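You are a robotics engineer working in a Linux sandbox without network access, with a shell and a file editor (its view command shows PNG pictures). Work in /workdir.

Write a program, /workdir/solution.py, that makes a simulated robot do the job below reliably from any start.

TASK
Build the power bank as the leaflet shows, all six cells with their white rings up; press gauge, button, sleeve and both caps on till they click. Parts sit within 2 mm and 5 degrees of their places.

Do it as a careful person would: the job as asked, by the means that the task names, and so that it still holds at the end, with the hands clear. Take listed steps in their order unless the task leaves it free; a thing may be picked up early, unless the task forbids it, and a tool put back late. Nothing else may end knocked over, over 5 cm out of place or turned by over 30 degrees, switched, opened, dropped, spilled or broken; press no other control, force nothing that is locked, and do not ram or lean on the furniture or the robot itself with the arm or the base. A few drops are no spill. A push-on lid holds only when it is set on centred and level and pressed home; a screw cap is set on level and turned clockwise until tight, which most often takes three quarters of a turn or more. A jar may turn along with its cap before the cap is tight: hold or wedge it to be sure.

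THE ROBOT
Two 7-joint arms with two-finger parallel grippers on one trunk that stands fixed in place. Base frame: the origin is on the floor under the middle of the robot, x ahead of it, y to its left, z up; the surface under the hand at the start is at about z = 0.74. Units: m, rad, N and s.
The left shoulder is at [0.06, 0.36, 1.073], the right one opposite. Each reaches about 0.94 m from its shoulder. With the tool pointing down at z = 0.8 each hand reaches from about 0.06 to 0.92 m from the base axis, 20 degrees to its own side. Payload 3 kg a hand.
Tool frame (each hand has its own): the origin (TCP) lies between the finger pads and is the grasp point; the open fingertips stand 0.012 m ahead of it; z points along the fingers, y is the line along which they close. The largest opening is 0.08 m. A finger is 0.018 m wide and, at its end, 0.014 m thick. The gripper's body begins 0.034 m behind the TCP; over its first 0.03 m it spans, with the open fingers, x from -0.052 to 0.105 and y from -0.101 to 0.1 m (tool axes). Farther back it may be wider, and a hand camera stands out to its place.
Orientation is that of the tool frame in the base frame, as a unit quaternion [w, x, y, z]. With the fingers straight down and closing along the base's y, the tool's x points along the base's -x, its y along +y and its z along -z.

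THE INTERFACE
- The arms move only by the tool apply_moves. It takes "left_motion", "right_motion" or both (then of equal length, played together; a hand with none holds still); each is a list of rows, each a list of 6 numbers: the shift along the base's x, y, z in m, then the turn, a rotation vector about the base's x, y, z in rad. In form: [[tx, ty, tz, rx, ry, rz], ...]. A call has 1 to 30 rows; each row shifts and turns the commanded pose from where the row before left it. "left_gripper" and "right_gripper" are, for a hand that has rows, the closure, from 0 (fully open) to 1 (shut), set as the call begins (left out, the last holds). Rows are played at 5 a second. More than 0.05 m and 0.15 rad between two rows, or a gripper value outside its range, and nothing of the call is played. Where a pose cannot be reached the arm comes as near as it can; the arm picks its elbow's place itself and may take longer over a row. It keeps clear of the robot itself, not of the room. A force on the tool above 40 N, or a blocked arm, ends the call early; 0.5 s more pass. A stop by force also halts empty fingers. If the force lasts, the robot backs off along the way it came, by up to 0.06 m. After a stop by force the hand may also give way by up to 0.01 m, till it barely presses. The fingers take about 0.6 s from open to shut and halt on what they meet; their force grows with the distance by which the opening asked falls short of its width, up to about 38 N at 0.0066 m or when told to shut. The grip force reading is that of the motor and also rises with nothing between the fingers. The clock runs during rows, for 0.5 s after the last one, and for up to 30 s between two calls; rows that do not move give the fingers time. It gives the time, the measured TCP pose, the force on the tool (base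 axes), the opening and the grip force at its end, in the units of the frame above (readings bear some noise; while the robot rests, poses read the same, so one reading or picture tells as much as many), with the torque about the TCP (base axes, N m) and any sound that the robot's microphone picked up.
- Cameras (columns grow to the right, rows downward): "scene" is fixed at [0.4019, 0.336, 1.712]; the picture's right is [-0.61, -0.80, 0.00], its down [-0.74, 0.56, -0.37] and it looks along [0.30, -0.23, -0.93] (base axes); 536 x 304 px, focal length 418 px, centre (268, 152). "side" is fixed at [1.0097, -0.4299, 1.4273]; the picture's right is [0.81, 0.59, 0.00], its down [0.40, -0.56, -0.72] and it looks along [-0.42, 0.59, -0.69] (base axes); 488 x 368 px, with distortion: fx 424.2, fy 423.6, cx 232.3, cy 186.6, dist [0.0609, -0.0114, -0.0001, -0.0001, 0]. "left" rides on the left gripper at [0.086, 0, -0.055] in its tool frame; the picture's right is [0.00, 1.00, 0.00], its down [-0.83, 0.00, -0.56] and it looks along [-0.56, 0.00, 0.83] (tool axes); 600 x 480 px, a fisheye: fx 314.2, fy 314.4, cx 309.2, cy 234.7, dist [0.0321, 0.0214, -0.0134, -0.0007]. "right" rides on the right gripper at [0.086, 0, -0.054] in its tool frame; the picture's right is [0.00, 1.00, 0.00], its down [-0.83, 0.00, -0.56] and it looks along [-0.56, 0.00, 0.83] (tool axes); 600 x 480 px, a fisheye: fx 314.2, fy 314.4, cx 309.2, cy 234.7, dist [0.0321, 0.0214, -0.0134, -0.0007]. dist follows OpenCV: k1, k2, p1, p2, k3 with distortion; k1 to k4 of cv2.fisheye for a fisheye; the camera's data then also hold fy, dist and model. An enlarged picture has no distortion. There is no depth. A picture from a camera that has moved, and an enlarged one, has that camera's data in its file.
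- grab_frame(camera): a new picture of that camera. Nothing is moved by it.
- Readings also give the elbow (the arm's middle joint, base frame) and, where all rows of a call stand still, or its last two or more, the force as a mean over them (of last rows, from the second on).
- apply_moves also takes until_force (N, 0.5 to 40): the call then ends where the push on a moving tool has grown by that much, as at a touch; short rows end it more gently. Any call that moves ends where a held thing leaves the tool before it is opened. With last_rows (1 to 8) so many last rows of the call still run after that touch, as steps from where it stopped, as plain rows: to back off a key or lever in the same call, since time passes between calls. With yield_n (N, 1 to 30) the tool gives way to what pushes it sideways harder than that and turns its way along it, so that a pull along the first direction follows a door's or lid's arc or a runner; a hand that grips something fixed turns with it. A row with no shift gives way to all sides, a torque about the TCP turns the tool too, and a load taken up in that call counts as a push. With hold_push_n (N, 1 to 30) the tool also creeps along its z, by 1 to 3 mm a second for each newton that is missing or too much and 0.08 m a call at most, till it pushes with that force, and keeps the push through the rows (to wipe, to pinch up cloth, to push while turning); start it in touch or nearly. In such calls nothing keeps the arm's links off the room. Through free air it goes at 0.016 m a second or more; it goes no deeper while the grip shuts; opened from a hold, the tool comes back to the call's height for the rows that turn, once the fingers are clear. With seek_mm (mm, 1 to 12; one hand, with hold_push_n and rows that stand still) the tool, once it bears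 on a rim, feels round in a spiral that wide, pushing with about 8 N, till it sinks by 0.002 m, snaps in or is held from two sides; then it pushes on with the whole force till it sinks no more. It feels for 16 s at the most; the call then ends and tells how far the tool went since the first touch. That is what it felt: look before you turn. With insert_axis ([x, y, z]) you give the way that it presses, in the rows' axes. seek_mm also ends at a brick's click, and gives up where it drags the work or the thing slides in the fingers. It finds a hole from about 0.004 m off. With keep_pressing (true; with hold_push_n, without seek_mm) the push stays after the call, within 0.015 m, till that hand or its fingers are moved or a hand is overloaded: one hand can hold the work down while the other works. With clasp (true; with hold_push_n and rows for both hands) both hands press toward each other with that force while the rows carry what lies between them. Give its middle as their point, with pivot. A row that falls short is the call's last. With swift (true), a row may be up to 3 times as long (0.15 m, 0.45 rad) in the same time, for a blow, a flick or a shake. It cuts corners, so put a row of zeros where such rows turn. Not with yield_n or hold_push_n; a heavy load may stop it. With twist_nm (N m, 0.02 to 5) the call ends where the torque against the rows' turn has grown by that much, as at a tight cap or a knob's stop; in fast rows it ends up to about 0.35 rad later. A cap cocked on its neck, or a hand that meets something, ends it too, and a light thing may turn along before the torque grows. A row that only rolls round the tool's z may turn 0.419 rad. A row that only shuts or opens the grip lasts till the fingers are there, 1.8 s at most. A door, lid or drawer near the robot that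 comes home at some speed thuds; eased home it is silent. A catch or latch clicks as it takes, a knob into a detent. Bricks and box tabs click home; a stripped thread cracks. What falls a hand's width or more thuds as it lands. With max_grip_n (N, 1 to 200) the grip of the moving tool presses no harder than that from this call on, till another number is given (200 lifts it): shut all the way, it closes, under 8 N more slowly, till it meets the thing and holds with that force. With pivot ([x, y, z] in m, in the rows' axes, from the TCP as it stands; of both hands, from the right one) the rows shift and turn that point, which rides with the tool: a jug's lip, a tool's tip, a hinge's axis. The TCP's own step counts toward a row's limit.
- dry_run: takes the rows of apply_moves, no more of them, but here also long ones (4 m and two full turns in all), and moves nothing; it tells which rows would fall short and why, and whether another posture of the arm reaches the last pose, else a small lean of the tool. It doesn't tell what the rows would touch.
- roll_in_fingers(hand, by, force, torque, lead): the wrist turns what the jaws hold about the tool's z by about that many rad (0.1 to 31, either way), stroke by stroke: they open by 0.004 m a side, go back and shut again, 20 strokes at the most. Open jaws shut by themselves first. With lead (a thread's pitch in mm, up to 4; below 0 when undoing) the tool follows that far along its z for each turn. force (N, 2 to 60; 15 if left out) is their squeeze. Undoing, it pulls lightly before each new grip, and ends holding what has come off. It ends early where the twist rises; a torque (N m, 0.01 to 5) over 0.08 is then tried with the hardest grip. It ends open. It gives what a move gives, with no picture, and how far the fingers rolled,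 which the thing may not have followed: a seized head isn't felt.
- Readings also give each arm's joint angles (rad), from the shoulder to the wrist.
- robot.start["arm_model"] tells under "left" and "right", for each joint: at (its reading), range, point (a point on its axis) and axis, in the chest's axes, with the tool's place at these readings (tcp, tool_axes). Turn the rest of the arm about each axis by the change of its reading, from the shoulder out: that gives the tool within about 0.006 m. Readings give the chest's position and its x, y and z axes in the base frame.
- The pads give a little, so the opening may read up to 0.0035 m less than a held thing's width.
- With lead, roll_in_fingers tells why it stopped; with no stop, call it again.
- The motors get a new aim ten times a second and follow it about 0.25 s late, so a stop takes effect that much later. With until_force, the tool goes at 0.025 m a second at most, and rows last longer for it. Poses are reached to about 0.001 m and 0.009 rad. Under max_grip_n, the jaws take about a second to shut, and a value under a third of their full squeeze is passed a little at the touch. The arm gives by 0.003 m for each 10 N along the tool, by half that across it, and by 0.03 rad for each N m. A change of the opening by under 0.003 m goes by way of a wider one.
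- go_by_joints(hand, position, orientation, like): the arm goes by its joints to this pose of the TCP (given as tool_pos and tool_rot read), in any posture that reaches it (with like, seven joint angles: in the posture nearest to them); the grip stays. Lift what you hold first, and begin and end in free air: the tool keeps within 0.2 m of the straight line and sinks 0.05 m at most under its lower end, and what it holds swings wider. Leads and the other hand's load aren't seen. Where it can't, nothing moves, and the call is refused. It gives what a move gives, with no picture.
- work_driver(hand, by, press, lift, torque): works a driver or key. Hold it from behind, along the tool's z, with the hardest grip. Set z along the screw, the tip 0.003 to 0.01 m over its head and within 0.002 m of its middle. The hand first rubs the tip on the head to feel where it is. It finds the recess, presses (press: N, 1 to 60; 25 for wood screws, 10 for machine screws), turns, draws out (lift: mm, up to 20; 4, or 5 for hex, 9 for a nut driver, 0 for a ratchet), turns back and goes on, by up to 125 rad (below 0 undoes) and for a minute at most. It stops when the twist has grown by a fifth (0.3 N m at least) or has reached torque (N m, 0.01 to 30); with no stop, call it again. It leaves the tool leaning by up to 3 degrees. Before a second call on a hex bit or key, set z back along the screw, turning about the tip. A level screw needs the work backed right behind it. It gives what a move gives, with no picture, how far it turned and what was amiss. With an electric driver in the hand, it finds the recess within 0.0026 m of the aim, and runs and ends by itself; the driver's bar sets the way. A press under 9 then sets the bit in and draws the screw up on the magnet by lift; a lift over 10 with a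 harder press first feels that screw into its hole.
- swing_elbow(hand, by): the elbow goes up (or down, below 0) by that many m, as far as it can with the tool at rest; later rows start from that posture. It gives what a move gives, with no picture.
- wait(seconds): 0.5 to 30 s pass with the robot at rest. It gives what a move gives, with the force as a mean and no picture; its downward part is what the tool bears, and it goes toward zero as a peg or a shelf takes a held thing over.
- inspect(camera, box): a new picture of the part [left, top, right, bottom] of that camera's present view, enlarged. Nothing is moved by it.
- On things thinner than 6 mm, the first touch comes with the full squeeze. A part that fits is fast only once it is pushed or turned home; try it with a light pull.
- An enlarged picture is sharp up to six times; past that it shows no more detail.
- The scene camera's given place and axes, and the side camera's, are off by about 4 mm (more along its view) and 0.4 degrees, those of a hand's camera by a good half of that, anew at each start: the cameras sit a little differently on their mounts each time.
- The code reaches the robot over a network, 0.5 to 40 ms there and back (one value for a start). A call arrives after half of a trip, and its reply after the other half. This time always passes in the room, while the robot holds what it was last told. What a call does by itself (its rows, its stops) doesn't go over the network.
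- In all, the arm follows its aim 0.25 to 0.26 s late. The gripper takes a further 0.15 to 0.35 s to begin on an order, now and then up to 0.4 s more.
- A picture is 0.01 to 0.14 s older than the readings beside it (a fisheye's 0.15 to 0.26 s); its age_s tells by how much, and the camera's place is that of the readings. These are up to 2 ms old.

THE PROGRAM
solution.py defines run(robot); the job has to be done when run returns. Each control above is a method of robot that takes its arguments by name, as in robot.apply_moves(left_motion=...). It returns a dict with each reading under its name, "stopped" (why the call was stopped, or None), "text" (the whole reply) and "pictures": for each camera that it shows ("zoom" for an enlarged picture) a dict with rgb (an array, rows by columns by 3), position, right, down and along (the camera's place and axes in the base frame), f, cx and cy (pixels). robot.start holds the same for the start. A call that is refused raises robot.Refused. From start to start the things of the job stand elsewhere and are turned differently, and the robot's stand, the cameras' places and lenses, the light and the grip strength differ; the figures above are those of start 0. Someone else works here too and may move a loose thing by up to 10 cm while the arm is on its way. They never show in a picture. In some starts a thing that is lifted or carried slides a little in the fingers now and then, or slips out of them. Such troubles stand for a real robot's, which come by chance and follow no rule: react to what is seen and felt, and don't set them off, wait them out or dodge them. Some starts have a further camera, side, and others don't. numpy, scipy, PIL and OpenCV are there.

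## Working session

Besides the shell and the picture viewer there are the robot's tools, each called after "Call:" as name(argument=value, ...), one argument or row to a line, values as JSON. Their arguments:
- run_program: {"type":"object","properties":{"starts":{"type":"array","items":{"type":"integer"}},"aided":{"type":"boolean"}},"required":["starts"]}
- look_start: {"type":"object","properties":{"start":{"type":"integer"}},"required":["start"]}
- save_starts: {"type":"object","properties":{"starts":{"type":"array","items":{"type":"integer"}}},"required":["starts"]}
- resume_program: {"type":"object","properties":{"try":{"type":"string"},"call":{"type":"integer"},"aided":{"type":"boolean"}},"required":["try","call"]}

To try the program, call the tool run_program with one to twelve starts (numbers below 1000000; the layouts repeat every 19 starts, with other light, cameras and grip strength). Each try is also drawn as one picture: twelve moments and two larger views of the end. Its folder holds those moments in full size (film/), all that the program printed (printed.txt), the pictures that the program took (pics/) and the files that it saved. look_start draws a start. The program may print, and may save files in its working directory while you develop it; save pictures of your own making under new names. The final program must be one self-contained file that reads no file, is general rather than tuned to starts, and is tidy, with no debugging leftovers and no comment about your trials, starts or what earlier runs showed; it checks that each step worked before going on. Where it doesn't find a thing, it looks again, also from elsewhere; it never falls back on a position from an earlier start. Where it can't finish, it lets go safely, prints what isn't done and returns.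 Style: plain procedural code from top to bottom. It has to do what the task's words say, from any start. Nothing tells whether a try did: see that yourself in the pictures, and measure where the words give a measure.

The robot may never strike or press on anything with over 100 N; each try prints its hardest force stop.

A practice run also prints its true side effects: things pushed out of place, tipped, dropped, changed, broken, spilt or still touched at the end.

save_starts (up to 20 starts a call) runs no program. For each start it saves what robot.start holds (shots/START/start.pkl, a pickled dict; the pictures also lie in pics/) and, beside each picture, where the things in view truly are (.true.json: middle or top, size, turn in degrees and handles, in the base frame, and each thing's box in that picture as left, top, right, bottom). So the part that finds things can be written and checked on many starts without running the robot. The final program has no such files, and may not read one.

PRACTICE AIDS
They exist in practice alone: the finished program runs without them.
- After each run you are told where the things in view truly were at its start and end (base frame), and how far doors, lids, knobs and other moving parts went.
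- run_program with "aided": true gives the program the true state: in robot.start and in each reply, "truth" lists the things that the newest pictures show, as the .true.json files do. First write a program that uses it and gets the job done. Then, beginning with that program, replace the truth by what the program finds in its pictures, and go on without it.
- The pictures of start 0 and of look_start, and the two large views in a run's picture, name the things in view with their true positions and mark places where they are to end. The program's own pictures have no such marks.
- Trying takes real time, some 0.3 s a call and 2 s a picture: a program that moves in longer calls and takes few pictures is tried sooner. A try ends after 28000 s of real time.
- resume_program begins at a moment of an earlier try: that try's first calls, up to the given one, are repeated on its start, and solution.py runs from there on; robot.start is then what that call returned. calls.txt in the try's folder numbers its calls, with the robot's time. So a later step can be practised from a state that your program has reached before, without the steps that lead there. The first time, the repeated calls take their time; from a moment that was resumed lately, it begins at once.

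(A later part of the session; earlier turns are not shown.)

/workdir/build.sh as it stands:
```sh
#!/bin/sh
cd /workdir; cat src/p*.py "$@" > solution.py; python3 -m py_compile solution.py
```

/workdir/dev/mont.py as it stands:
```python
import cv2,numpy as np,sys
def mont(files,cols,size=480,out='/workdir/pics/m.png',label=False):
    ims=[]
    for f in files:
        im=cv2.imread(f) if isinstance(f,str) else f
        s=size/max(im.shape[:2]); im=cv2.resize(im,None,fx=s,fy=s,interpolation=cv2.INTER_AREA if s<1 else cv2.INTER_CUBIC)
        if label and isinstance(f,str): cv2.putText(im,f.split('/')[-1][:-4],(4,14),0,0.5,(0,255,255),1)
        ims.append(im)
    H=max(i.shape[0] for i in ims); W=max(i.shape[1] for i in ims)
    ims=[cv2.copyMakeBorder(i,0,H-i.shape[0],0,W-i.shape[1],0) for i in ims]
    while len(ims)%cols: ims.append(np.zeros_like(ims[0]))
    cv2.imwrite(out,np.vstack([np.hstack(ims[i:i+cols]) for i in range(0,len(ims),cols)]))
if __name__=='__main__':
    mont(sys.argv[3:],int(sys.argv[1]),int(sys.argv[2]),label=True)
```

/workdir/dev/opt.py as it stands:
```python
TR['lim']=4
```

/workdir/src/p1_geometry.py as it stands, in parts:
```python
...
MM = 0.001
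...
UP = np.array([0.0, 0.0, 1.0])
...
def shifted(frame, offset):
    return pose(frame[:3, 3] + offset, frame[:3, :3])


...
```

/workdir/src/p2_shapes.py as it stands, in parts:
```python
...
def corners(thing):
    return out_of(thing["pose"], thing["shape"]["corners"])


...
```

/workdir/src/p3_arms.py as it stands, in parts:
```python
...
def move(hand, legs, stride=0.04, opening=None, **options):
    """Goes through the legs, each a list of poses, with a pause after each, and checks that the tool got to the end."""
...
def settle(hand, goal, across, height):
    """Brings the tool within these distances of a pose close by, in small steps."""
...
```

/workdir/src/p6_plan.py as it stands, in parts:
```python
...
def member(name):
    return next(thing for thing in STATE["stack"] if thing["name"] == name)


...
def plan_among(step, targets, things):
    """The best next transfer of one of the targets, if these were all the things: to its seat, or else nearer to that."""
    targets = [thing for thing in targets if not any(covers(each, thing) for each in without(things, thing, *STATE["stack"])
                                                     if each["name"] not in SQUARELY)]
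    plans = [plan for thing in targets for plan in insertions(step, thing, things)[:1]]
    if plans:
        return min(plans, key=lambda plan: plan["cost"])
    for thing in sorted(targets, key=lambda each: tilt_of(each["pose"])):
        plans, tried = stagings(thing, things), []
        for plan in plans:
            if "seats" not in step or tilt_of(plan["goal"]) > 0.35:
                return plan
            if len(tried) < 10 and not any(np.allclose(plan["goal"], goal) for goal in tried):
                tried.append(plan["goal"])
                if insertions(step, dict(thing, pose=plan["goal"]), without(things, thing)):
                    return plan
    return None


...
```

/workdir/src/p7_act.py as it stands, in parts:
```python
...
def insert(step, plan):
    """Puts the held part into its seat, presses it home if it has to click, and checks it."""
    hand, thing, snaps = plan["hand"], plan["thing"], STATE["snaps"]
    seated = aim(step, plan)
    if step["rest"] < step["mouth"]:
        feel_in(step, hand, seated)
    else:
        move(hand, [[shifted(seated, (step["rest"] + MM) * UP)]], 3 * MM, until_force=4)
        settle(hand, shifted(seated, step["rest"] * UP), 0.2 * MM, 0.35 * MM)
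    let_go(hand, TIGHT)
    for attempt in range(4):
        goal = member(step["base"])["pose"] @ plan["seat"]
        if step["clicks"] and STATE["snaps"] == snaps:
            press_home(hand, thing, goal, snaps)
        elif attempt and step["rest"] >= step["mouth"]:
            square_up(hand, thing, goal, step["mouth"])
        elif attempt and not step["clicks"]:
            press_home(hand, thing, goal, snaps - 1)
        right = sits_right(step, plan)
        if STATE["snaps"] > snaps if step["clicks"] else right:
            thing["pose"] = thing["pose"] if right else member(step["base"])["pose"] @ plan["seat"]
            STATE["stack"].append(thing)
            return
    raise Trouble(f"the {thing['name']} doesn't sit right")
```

```bash
cd /workdir; for s in 3 8; do grep -v "refine\|  grip (\|^ *[0-9]* *[0-9.]*     [a-z]" runs/019_start$s/log.txt | cut -c1-200; done; sed -n '/^  84/,/^ 160/p' runs/019_start18/moves.txt | cut -c1-200
```

```text
  44   44.3 SURVEY 36s 20
  44   44.3 ==== STEP 0 foot real 160
  44   44.3 PLAN foot : foot left stage cost 1.1 from (797.37 148.77 740.00) yaw 80.35 tilt 0.00 to (738.75 -0.75 744.99) yaw 90.00 tilt 0.00 w 48 m 0.006 tool (799.56 148.40 756.36) yaw 170.35 tilt 1
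  46   80.5 EXAMINE foot (798.09 149.72 740.01) yaw 80.50 tilt 0.00 err [1.1 0.7 0. ] yaw 0.5 T0 flat  0.3s
  46   80.5 PLAN foot : foot left stage cost 1.2 from (798.09 149.72 740.01) yaw 80.50 tilt 0.00 to (738.75 -0.75 744.99) yaw 90.00 tilt 0.00 w 48 m 0.006 tool (800.14 149.38 757.10) yaw 170.50 tilt 1
  51   90.8 TAKE foot (798.27 148.94 751.81) yaw 80.41 tilt 0.21 err [ 1.3 -0.  -0.2] yaw -0.6 T0 flat  0.4s
  57  100.9   let_go done 
  57  100.9 set_down done 
  60  104.0 EXAMINE foot (739.10 -1.16 744.99) yaw 89.70 tilt 0.00 err [ 1.1 -0.2 -0. ] yaw -0.3 T0 flat  0.2s
  60  104.0 >> The foot is in place.
  60  104.0 ==== STEP 1 green real 225
  60  104.0 PLAN green : green left seat cost 0.8 from (785.40 254.86 753.99) yaw 90.12 tilt 0.00 to (739.10 -1.16 747.99) yaw 89.70 tilt 0.00 w 44 m 0.006 tool (785.40 254.86 766.49) yaw 0.12 tilt 0.
  62  110.2 EXAMINE green (785.68 253.94 753.99) yaw 90.03 tilt 0.00 err [ 0.7 -1.1 -0.1] yaw 0.0 T0 flat  0.3s
  62  110.2 PLAN green : green left seat cost 0.8 from (785.68 253.94 753.99) yaw 90.03 tilt 0.00 to (739.10 -1.16 747.99) yaw 89.70 tilt 0.00 w 44 m 0.006 tool (785.68 253.94 766.49) yaw 0.03 tilt 0.
  67  118.3 TAKE green (785.68 255.28 765.42) yaw 90.11 tilt 0.13 err [ 0.7  0.3 -0.6] yaw 0.1 T0   0.3s
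  73  126.0   AIM green (739.99 -1.46 761.70) yaw 89.68 tilt 0.13 err [ 1.  -0.5 -0.3] yaw -0.3 T0   0.7s
  82  136.3   let_go done 
  85  138.6   SITS_RIGHT green (738.01 -0.80 748.11) yaw 89.63 tilt 0.07 err [ 1.   0.2 -0.9] yaw -0.4 T0  True 0.6s
  85  138.6 INSERT green (738.01 -0.80 748.11) yaw 89.63 tilt 0.07 err [ 1.   0.2 -0.9] yaw -0.4 T0   1.4s
  85  138.6 >> The green is in place.
  85  138.6 ==== STEP 2 grey real 279
  85  138.6 PLAN grey : grey left seat cost 2.3 from (762.47 464.42 742.84) yaw 5.55 tilt 6.00 to (738.18 -0.75 749.94) yaw -90.33 tilt 0.05 w 65 m 0.003 tool (762.58 466.35 761.24) yaw 5.55 tilt 6.00
  89  147.5 EXAMINE grey (762.38 464.44 743.10) yaw 5.89 tilt 5.14 err [ 0.4 -0.  -0.1] yaw -0.1 T5   0.8s
  89  147.5 PLAN grey : grey left seat cost 2.3 from (762.38 464.44 743.10) yaw 5.89 tilt 5.14 to (738.18 -0.75 749.94) yaw -90.33 tilt 0.05 w 65 m 0.003 tool (762.35 466.09 761.53) yaw 5.89 tilt 5.14
  96  159.7 TAKE grey (761.96 465.12 755.11) yaw 6.19 tilt 5.05 err [-0.  -0.4 -0.1] yaw 0.2 T6   0.6s
 102  169.5   AIM grey (739.52 -1.05 762.22) yaw -90.21 tilt 0.39 err [ 0.6 -0.   0. ] yaw -0.2 T0   0.9s
 104  174.0   feel_in done 
 106  177.2   let_go done 
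 109  179.7   SITS_RIGHT grey (739.18 -0.87 750.08) yaw -90.20 tilt 0.07 err [ 1.2  0.1 -0.1] yaw -0.2 T0  True 1.0s
 109  179.7 INSERT grey (739.18 -0.87 750.08) yaw -90.20 tilt 0.07 err [ 1.2  0.1 -0.1] yaw -0.2 T0   2.0s
 109  179.7 >> The grey is in place.
 109  179.7 ==== STEP 3 cell real 353
 109  179.7 PLAN cell : cell left seat cost 0.1 from (684.33 154.00 740.00) yaw -33.98 tilt 0.00 to (739.22 9.62 751.69) yaw 89.80 tilt 0.07 w 18 m 0.006 tool (684.33 154.00 801.00) yaw -18.98 tilt 0.
 111  183.9 EXAMINE cell (684.36 154.43 740.00) yaw -34.78 tilt 0.01 err [0.4 0.4 0.4] yaw -79.8 T0 flat  0.2s
 111  183.9 PLAN cell : cell left seat cost 0.1 from (684.36 154.43 740.00) yaw -34.78 tilt 0.01 to (739.22 9.62 751.69) yaw 89.80 tilt 0.07 w 18 m 0.006 tool (684.36 154.43 801.00) yaw -19.78 tilt 0.
 116  192.7 TAKE cell (684.56 154.79 752.31) yaw 160.30 tilt 0.27 err [ 0.5 -0.4 -0.2] yaw -64.7 T0 flat  0.2s
 122  199.6   AIM cell (740.03 10.20 769.02) yaw 89.55 tilt 0.10 err [ 1.1 -0.8  0.5] yaw -64.4 T0 flat  0.7s
 125  206.6   feel_in done 
 127  210.1   let_go done 
 130  212.3   SITS_RIGHT cell (740.78 9.43 751.91) yaw 89.38 tilt 0.02 err [ 0.8 -0.6  0.4] yaw -64.6 T0 flat True 0.8s
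 130  212.3 INSERT cell (740.78 9.43 751.91) yaw 89.38 tilt 0.02 err [ 0.8 -0.6  0.4] yaw -64.6 T0 flat  1.8s
 130  212.3 >> The cell is in place.
 130  212.3 >> limit
 130  212.3 END real 429
  49   50.6 SURVEY 34s 20
  49   50.6 ==== STEP 0 foot real 167
  49   50.6 PLAN foot : foot left stage cost 1.2 from (806.92 150.54 740.00) yaw 109.33 tilt 0.00 to (711.75 12.75 745.00) yaw 60.00 tilt 0.00 w 48 m 0.006 tool (806.92 150.54 756.50) yaw 19.33 tilt 0
  53   89.1 EXAMINE foot (806.47 149.88 739.18) yaw 109.53 tilt 0.30 err [ 0.5 -0.1 -0.8] yaw 0.5 T0   0.7s
  53   89.1 PLAN foot : foot left stage cost 1.2 from (806.47 149.88 739.18) yaw 109.53 tilt 0.30 to (711.75 12.75 745.00) yaw 60.00 tilt 0.00 w 48 m 0.006 tool (806.45 149.96 755.68) yaw 19.53 tilt 0
  64  105.9 TAKE foot (806.53 150.46 753.27) yaw 109.11 tilt 0.09 err [0.5 0.5 0.3] yaw 0.1 T0 flat  0.5s
  70  116.5   let_go done 
  70  116.5 set_down done 
  75  122.8 EXAMINE foot (711.06 12.79 745.03) yaw 59.34 tilt 0.01 err [ 0.1 -0.2  0. ] yaw 0.3 T0 flat  0.6s
  75  122.8 >> The foot is in place.
  75  122.8 ==== STEP 1 green real 246
  75  122.8 PLAN green : green left seat cost 1.5 from (785.63 255.26 754.01) yaw 89.97 tilt 0.00 to (711.06 12.79 748.03) yaw -120.66 tilt 0.01 w 44 m 0.003 tool (785.63 255.26 766.51) yaw 179.97 til
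  78  130.7 EXAMINE green (785.35 255.78 753.99) yaw 90.04 tilt 0.01 err [ 0.3  0.8 -0.1] yaw 0.0 T0 flat  0.3s
  78  130.7 PLAN green : green left seat cost 1.5 from (785.35 255.78 753.99) yaw 90.04 tilt 0.01 to (711.06 12.79 748.03) yaw -120.66 tilt 0.01 w 44 m 0.003 tool (785.35 255.78 766.49) yaw -179.96 ti
  85  140.9 TAKE green (785.77 256.60 764.36) yaw 90.00 tilt 0.08 err [ 0.8 -0.4  0.3] yaw 0.0 T1 flat  0.3s
  91  150.3   AIM green (711.50 12.82 761.85) yaw -120.44 tilt 0.28 err [ 1.5 -0.2 -0.2] yaw -0.4 T0 flat  0.7s
 108  168.1   let_go done 
 111  170.5   SITS_RIGHT green (710.81 12.58 748.11) yaw -120.19 tilt 0.01 err [ 0.8 -0.4 -0.9] yaw -0.2 T0 flat True 0.6s
 111  170.5 INSERT green (710.81 12.58 748.11) yaw -120.19 tilt 0.01 err [ 0.8 -0.4 -0.9] yaw -0.2 T0 flat  1.6s
 111  170.5 >> The green is in place.
 111  170.5 ==== STEP 2 grey real 318
 111  170.5 PLAN grey : cell left stage cost 0.0 from (787.42 399.16 745.02) yaw 8.90 tilt 0.00 to (611.25 -104.25 745.01) yaw -30.00 tilt 0.00 w 18 m 0.006 tool (787.41 399.16 805.02) yaw 8.90 tilt 0
 113  181.6 EXAMINE cell (787.03 399.35 745.01) yaw 3.82 tilt 0.02 err [0.  0.3 0.5] yaw 72.8 T0 flat  0.3s
 113  181.6 PLAN grey : cell left stage cost 0.0 from (787.03 399.35 745.01) yaw 3.82 tilt 0.02 to (611.25 -104.25 745.01) yaw -30.00 tilt 0.00 w 18 m 0.006 tool (787.02 399.34 791.01) yaw 3.82 tilt 0
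 121  198.8 TAKE cell (789.03 398.43 756.32) yaw 3.78 tilt 0.23 err [ 1.   0.6 -0.2] yaw 72.8 T1 flat  0.3s
 127  213.2   let_go done 
 127  213.2 set_down done 
 127  213.2 PLAN grey : grey left stage cost 4.3 from (737.48 323.24 745.01) yaw 95.14 tilt 0.00 to (779.25 147.75 740.00) yaw 0.00 tilt 0.00 w 44 m 0.003 tool (757.40 325.03 761.06) yaw 5.14 tilt 11.
 130  221.4 EXAMINE grey (737.73 322.75 745.01) yaw 95.12 tilt 0.00 err [ 0.7 -0.3 -0.2] yaw 0.1 T0 flat  0.4s
 130  221.4 PLAN grey : grey left stage cost 4.3 from (737.73 322.75 745.01) yaw 95.12 tilt 0.00 to (779.25 147.75 740.00) yaw 0.00 tilt 0.00 w 44 m 0.003 tool (757.65 324.53 761.06) yaw 5.12 tilt 11.
 137  233.7 TAKE grey (737.38 322.34 757.24) yaw 95.19 tilt 0.10 err [0.4 0.3 0. ] yaw 0.2 T0 flat  0.4s
 143  246.9   let_go done 
 143  246.9 set_down done 
 143  246.9 PLAN grey : grey left seat cost 1.0 from (779.29 147.73 740.00) yaw 0.00 tilt 0.00 to (710.96 12.73 749.93) yaw 59.50 tilt 0.02 w 44 m 0.003 tool (779.29 147.73 758.50) yaw -90.00 tilt 0.0
 146  250.1 EXAMINE grey (779.49 148.47 740.00) yaw -0.29 tilt 0.01 err [ 0.5  0.5 -0.2] yaw -0.3 T0 flat  0.3s
 146  250.1 PLAN grey : grey left seat cost 1.1 from (779.49 148.47 740.00) yaw -0.29 tilt 0.01 to (710.96 12.73 749.93) yaw 59.50 tilt 0.02 w 65 m 0.006 tool (779.49 148.47 758.50) yaw -0.29 tilt 0.0
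 152  260.9 TAKE grey (778.35 148.54 750.72) yaw -0.11 tilt 0.12 err [-0.7 -0.5 -0.5] yaw -0.1 T0 flat  0.5s
 158  268.0   AIM grey (712.54 15.30 761.28) yaw 59.88 tilt 0.12 err [0.5 0.3 0.1] yaw -0.1 T0 flat  0.9s
 162  275.4   feel_in done 
 164  279.0   let_go done 
 167  281.5   SITS_RIGHT grey (712.37 13.65 750.08) yaw 59.40 tilt 0.03 err [ 1.4  0.7 -0.1] yaw 0.4 T0 flat True 1.1s
 167  281.5 INSERT grey (712.37 13.65 750.08) yaw 59.40 tilt 0.03 err [ 1.4  0.7 -0.1] yaw 0.4 T0 flat  2.2s
 167  281.5 >> The grey is in place.
 167  281.5 ==== STEP 3 cell real 536
 167  281.5 PLAN cell : cell left seat cost -0.1 from (627.62 509.82 740.01) yaw 0.00 tilt 0.01 to (707.03 4.61 751.69) yaw -120.60 tilt 0.03 w 18 m 0.006 tool (627.61 509.80 801.01) yaw 15.00 tilt 0.
 169  288.0 EXAMINE cell (628.15 509.77 740.00) yaw -4.90 tilt 0.01 err [ 1.1 -0.2  0.4] yaw -23.9 T0 flat  0.2s
 169  288.0 PLAN cell : cell left seat cost -0.1 from (575.15 140.54 741.25) yaw -6.45 tilt 0.23 to (707.03 4.61 751.69) yaw -120.60 tilt 0.03 w 18 m 0.006 tool (575.16 140.30 802.25) yaw -21.45 tilt 
 171  293.1 EXAMINE cell (574.65 140.63 740.00) yaw -18.05 tilt 0.02 err [0.6 0.6 0.4] yaw -43.0 T0 flat  0.2s
 171  293.1 PLAN cell : cell left seat cost -0.1 from (628.15 509.77 740.00) yaw -4.90 tilt 0.01 to (707.03 4.61 751.69) yaw -120.60 tilt 0.03 w 18 m 0.006 tool (628.14 509.76 801.00) yaw 10.10 tilt 0
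 178  306.2 TAKE cell (629.19 510.33 752.39) yaw -169.90 tilt 0.01 err [ 0.2  0.3 -0.2] yaw -8.9 T0 flat  0.3s
 186  317.4   AIM cell (707.79 4.55 768.22) yaw -120.81 tilt 0.05 err [0.8 0.5 0.7] yaw -9.8 T0 flat  0.8s
 188  322.9   feel_in done 
 190  326.3   let_go done 
 193  328.5   SITS_RIGHT cell (707.84 4.89 751.82) yaw -120.46 tilt 0.10 err [0.8 0.8 0.3] yaw -9.5 T0 flat True 0.7s
 193  328.5 INSERT cell (707.84 4.89 751.82) yaw -120.46 tilt 0.10 err [0.8 0.8 0.3] yaw -9.5 T0 flat  1.7s
 193  328.5 >> The cell is in place.
 193  328.5 >> limit
 193  328.5 END real 631
  84  132.4 l settle<take 2 (786.40 254.80 764.70) yaw -90.00 tilt 0.41 F [ 0.  -0.8  0.3] gap 76.4/0 
  85  133.3 l settle<take 2 (785.30 254.80 764.50) yaw -90.00 tilt 0.41 F [-0.2  0.4 -0.1] gap 76.4/0 
  86  135.2 l take 5 (786.00 254.80 765.30) yaw -89.60 tilt 0.41 F [0.5 1.  0.3] gap 63.3/36 
  87  136.8 l move<take 5 (786.10 255.50 776.40) yaw -89.60 tilt 0.41 F [0.8 0.3 0. ] gap 63.3/36 
  88  142.0 l move<travel<go_over<aim 23 (774.00 176.40 877.00) yaw 60.00 tilt 0.16 F [-0.2 -1.  -0.8] gap 63.3/36 
  91  144.7 l move<travel<aim<insert 9 (754.70 135.70 768.20) yaw 60.00 tilt 0.51 F [ 0.5 -0.3  0. ] gap 63.3/36 
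  92  145.8 l move<aim<insert 3 (755.20 136.00 768.40) yaw 60.00 tilt 0.41 F [-0.1  0.4  0. ] gap 63.3/36 
  94  147.7 l move<insert 5 (754.20 135.40 763.00) yaw 60.51 tilt 0.00 F [ 0.1 -0.3  0. ] gap 63.3/36 
  95  148.6 l settle<insert 2 (753.30 134.10 762.40) yaw 60.51 tilt 0.00 F [-0.1 -0.2  0.8] gap 63.3/36 
  96  149.5 l settle<insert 2 (753.50 134.10 762.30) yaw 60.51 tilt 0.00 F [-0.7  1.2  3.9] gap 63.3/35 
  97  150.4 l settle<insert 2 (753.70 134.10 762.30) yaw 60.51 tilt 0.32 F [-0.9  0.3  3.8] gap 63.3/36 
  98  151.3 l settle<insert 2 (753.70 134.10 762.30) yaw 60.51 tilt 0.36 F [-0.6  0.2  4.9] gap 63.3/36 
  99  152.2 l settle<insert 2 (753.90 134.00 762.10) yaw 60.51 tilt 0.32 F [-2.3  1.4  5. ] gap 63.3/36 
 100  153.1 l settle<insert 2 (754.00 134.10 762.20) yaw 60.51 tilt 0.41 F [-0.7 -1.4  5.1] gap 63.3/37 
 101  154.0 l settle<insert 2 (753.70 134.50 762.20) yaw 60.51 tilt 0.36 F [ 1.1 -1.   4.2] gap 63.3/36 
 102  154.9 l settle<insert 2 (753.40 134.70 762.00) yaw 60.51 tilt 0.16 F [ 0.7 -2.3  4. ] gap 63.3/36 
 103  155.9 l settle<insert 2 (753.70 134.70 761.90) yaw 60.51 tilt 0.26 F [-1.5  0.9  6.8] gap 63.3/36 
 104  156.8 l settle<insert 2 (753.60 134.80 761.90) yaw 60.41 tilt 0.47 F [ 1.2 -1.4  6.6] gap 63.3/36 
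 105  157.7 l settle<insert 2 (753.60 134.80 761.90) yaw 60.41 tilt 0.23 F [0.  1.  6.6] gap 63.3/36 
 106  158.6 l settle<insert 2 (753.60 134.80 761.90) yaw 60.41 tilt 0.23 F [-0.1  0.5  6.4] gap 63.3/36 
 107  159.5 l settle<insert 2 (753.60 134.70 761.90) yaw 60.41 tilt 0.23 F [0.7 0.1 7.1] gap 63.3/36 
 108  160.4 l settle<insert 2 (753.50 134.70 761.90) yaw 60.41 tilt 0.23 F [ 0.2 -0.1  7.1] gap 63.3/36 
 109  162.8 l let_go<insert 5 (753.50 134.80 762.20) yaw 60.41 tilt 0.26 F [ 0.1 -0.8 -0.7] gap 71.7/0 
 110  164.1 l move<let_go<insert 4 (753.50 135.30 771.80) yaw 60.41 tilt 0.16 F [-0.1 -0.1  1.1] gap 71.7/0 
 112  166.5 l move<travel<go_over<sits_right 9 (776.70 179.90 876.20) yaw 60.41 tilt 0.16 F [-0.6 -0.4 -0.2] gap 71.7/0 
 114  169.8 l move<travel<go_over<examine 10 (761.80 374.50 873.90) yaw 66.01 tilt 0.47 F [ 0.3 -0.2 -0.4] gap 56.4/0 
 116  172.4 l move<travel<take 9 (742.00 327.10 779.10) yaw 66.01 tilt 0.23 F [-0.1  0.1  0.7] gap 56.4/0 
 118  174.7 l move<take 7 (744.70 332.20 765.60) yaw 65.92 tilt 0.41 F [ 0.7 -0.3  0.1] gap 56.4/0 
 119  175.8 l move<take 3 (743.90 327.80 763.70) yaw 65.50 tilt 0.23 F [0.3 0.  0.7] gap 56.4/0 
 120  176.7 l settle<take 2 (743.90 328.70 763.70) yaw 66.01 tilt 0.47 F [-0.4  1.  -0.9] gap 56.4/0 
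 121  177.7 l settle<take 2 (743.90 329.80 763.70) yaw 65.92 tilt 0.23 F [-0.1 -0.1 -0.5] gap 56.4/0 
 122  179.6 l take 5 (743.70 329.80 763.00) yaw 65.92 tilt 0.23 F [0.2 0.1 0.6] gap 43.7/36 
 123  181.1 l move<take 5 (744.60 329.90 775.10) yaw 65.92 tilt 0.23 F [-0.4  0.2 -0.2] gap 43.7/36 
 124  185.2 l move<travel<go_over<aim 17 (796.10 115.40 875.50) yaw -30.38 tilt 0.34 F [-0.5  0.5 -0.3] gap 43.7/36 
 125  186.3 l move<travel<go_over<aim 3 (796.70 111.50 878.70) yaw -30.38 tilt 0.34 F [-0.5 -0.3  0. ] gap 43.7/36 
 128  189.0 l move<travel<aim<insert 9 (753.40 134.80 773.70) yaw -30.27 tilt 0.16 F [-0.2 -0.2 -0.6] gap 43.7/36 
 129  190.2 l move<aim<insert 3 (753.00 134.60 774.80) yaw -30.27 tilt 0.16 F [ 0.2  0.8 -0.1] gap 43.7/36 
 131  191.6 l feel_in<insert 3 (752.90 134.70 768.90) yaw -30.27 tilt 0.16 F [0.3 0.2 0.2] gap 43.7/36 
 132  193.9 l lower<feel_in<insert 14 (753.30 133.80 767.20) yaw -30.27 tilt 0.11 F [-0.4  0.1  0.5] gap 43.7/36 stopped in row 9 (left hand): the force on the tool changed by as much as was asked; th
 133  195.1 l feel_in<insert 3 (753.20 134.80 768.90) yaw -29.80 tilt 0.36 F [ 0.2 -0.1 -0.8] gap 43.7/36 
 134  198.4 l lower<feel_in<insert 14 (752.50 134.60 762.60) yaw -29.80 tilt 0.23 F [-0.6  0.1  2.7] gap 43.7/35 
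 135  200.0 l lower<feel_in<insert 8 (753.20 134.60 762.60) yaw -29.80 tilt 0.34 F [0.2 0.9 1.1] gap 43.7/36 stopped in row 6 (left hand): the force on the tool changed by as much as was asked; the co
 136  202.6 l lower<feel_in<insert 10 (754.20 134.70 762.50) yaw -29.80 tilt 0.00 F [-1.2  0.3  9.3] gap 43.7/36 
 137  204.9 l let_go<insert 5 (754.10 134.80 762.60) yaw -29.80 tilt 0.00 F [-0.4 -0.2 -0.1] gap 49.4/0 
 138  206.2 l move<let_go<insert 4 (753.70 135.50 772.90) yaw -29.80 tilt 0.00 F [ 0.3 -1.   0.7] gap 49.4/0 
 139  207.3 l move<let_go<insert 3 (754.80 134.10 779.30) yaw -29.80 tilt 0.00 F [-0.4 -0.6 -0.1] gap 49.4/0 
 141  209.8 l move<travel<go_over<sits_right 9 (795.80 111.80 876.90) yaw -29.80 tilt 0.00 F [ 0.5 -0.4 -0.2] gap 49.4/0 
 143  214.3 l move<travel<go_over<examine 12 (611.70 252.20 892.60) yaw -10.44 tilt 0.51 F [ 0.   0.9 -1. ] gap 31.0/0 
 145  217.1 l move<travel<take 8 (563.90 259.00 828.10) yaw -9.06 tilt 0.11 F [0.  0.1 0.2] gap 31.0/0 
 147  219.7 l move<take 9 (562.90 257.50 800.90) yaw -9.06 tilt 0.11 F [-1.1  0.   0.1] gap 31.0/0 
 148  221.6 l take 5 (562.90 257.50 800.90) yaw -8.60 tilt 0.11 F [0.3 0.3 0.6] gap 17.2/36 
 149  223.1 l move<take 5 (562.80 257.70 812.30) yaw -8.60 tilt 0.11 F [0.3 0.7 0.3] gap 17.2/36 
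 150  227.5 l move<travel<go_over<aim 19 (775.60 176.10 877.30) yaw 60.16 tilt 0.26 F [-1.   0.3  0. ] gap 17.2/36 
 153  230.1 l move<travel<aim<insert 8 (748.50 125.10 825.10) yaw 60.10 tilt 0.26 F [ 0.2  1.1 -0.7] gap 17.2/36 
 154  231.2 l move<aim<insert 3 (749.50 125.10 824.90) yaw 60.67 tilt 0.26 F [ 0.  -0.6 -0.5] gap 17.2/35 
 156  232.6 l feel_in<insert 3 (750.40 126.10 820.00) yaw 60.57 tilt 0.69 F [ 0.3 -0.3 -0.3] gap 17.2/36 
 157  236.5 l lower<feel_in<insert 20 (750.30 125.90 808.00) yaw 60.67 tilt 0.57 F [ 0.  -0.3 -0.3] gap 17.2/36 stopped in row 17 (left hand): the force on the tool changed by as much as was asked; th
 158  238.4 l let_go<insert 5 (750.30 125.90 808.00) yaw 60.67 tilt 0.57 F [0.  0.1 0. ] gap 24.2/0 
 159  239.9 l move<let_go<insert 5 (750.10 125.30 835.20) yaw 60.67 tilt 0.57 F [-0.4  0.   0.2] gap 24.2/0 
 161  242.1 l move<travel<go_over<sits_right 8 (770.80 169.70 899.90) yaw 60.67 tilt 0.57 F [-0.1  0.6  0.1] gap 24.2/0 
```

```bash
cd /workdir; df -h . | tail -1; du -sh runs/019_start18/*; ls runs/019_start18/v | head -50 | tr '\n' ' '; python3 dev/mont.py 4 400 $(ls runs/019_start18/v/*.jpg | sed -n '5,20p')
```

```text
/dev/vda        252G  3.5G   78G   5% /
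4.0K	runs/019_start18/calls.txt
2.6M	runs/019_start18/film
1.4M	runs/019_start18/film.png
12K	runs/019_start18/log.txt
16K	runs/019_start18/moves.txt
23M	runs/019_start18/pics
4.0K	runs/019_start18/printed.txt
100K	runs/019_start18/solution.py
2.7M	runs/019_start18/state113.pkl
2.7M	runs/019_start18/state142.pkl
1.7M	runs/019_start18/state50.pkl
2.7M	runs/019_start18/state72.pkl
33M	runs/019_start18/v
0002_examine_foot.jpg 0002_examine_foot.pkl 0003_examine_foot.jpg 0003_examine_foot.pkl 0005_examine_foot.jpg 0005_examine_foot.pkl 0006_examine_foot.jpg 0006_examine_foot.pkl 0053_examine_foot.jpg 0053_examine_foot.pkl 0055_take_foot.jpg 0055_take_foot.pkl 0065_examine_foot.jpg 0065_examine_foot.pkl 0072_examine_foot.jpg 0072_examine_foot.pkl 0074_examine_green.jpg 0074_examine_green.pkl 0076_examine_green.jpg 0076_examine_green.pkl 0078_take_green.jpg 0078_take_green.pkl 0089_aim_green.jpg 0089_aim_green.pkl 0090_aim_green.jpg 0090_aim_green.pkl 0093_aim_green.jpg 0093_aim_green.pkl 0111_sits_right_green.jpg 0111_sits_right_green.pkl 0113_sits_right_green.jpg 0113_sits_right_green.pkl 0115_examine_grey.jpg 0115_examine_grey.pkl 0117_take_grey.jpg 0117_take_grey.pkl 0126_aim_grey.jpg 0126_aim_grey.pkl 0127_aim_grey.jpg 0127_aim_grey.pkl 0130_aim_grey.jpg 0130_aim_grey.pkl 0140_sits_right_grey.jpg 0140_sits_right_grey.pkl 0142_sits_right_grey.jpg 0142_sits_right_grey.pkl 0144_examine_cell.jpg 0144_examine_cell.pkl 0146_take_cell.jpg 0146_take_cell.pkl 
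```

View /workdir/pics/m.png

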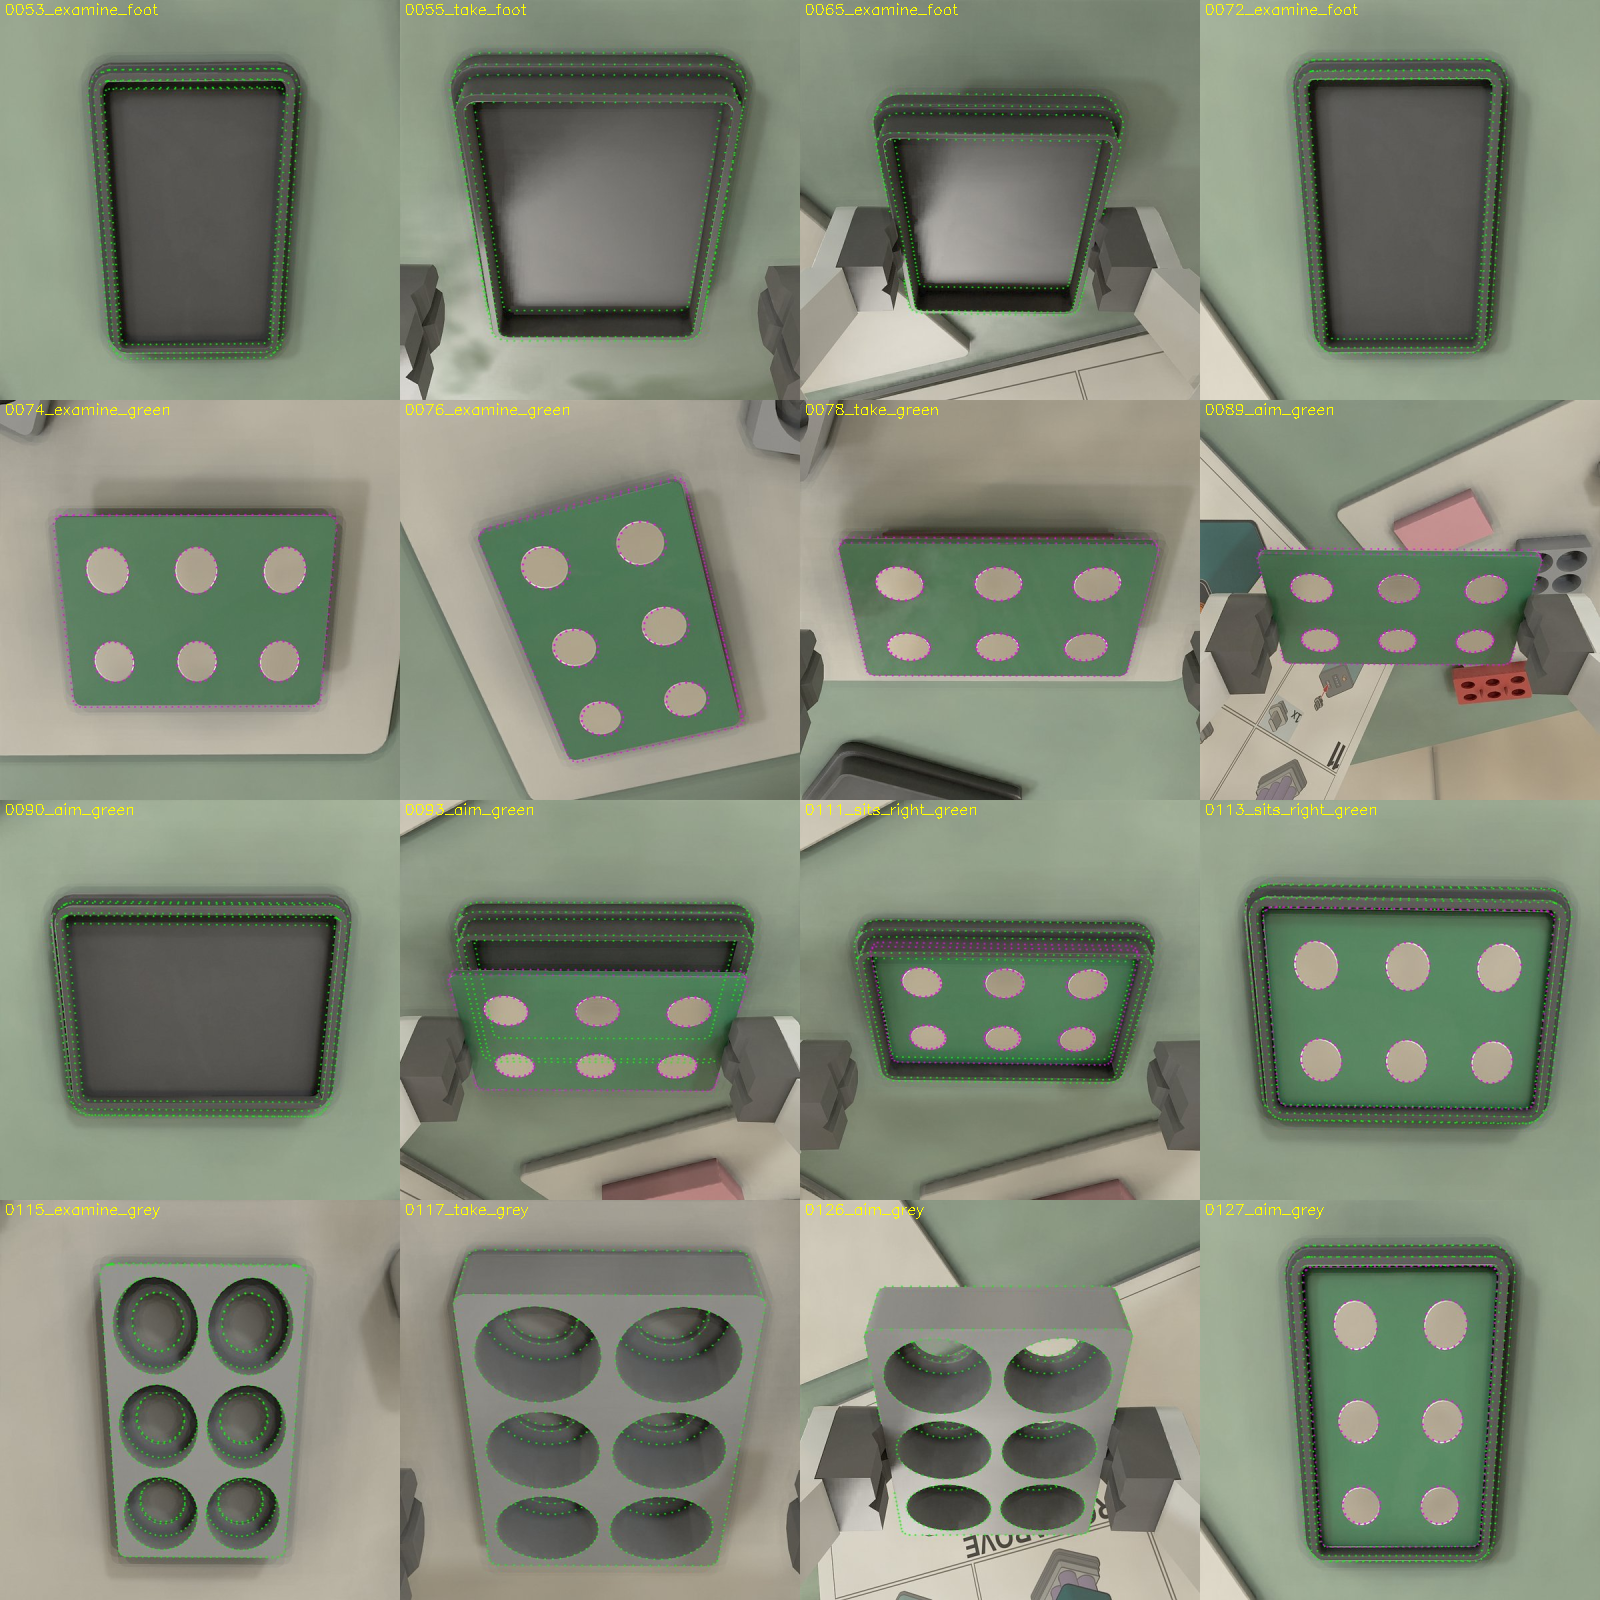

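```bash
cd /workdir; python3 - <<'EOF'
s=open('src/p7_act.py').read()
s=s.replace('''        move(hand, [[shifted(seated, (step["rest"] + MM) * UP)]], 3 * MM, until_force=4)
        settle(hand, shifted(seated, step["rest"] * UP), 0.2 * MM, 0.35 * MM)
''','''        seated[2, 3] = corners(member(step["base"]))[:, 2].max() + 12.6 * MM
        move(hand, [[shifted(seated, MM * UP)]], 3 * MM, until_force=4)
        settle(hand, seated, 0.25 * MM, 0.45 * MM)
''')
open('src/p7_act.py','w').write(s)
s=open('src/p6_plan.py').read()
s=s.replace('''return min(plans, key=lambda plan: plan["cost"])''','''return min(plans, key=lambda plan: plan["cost"] - 0.5 * ("views" in plan["thing"]))''')
open('src/p6_plan.py','w').write(s)
EOF
echo "TR['lim']=99" > dev/opt.py; ./build.sh dev/hooks.py dev/trace.py dev/opt.py
```

```text
(no output)
```

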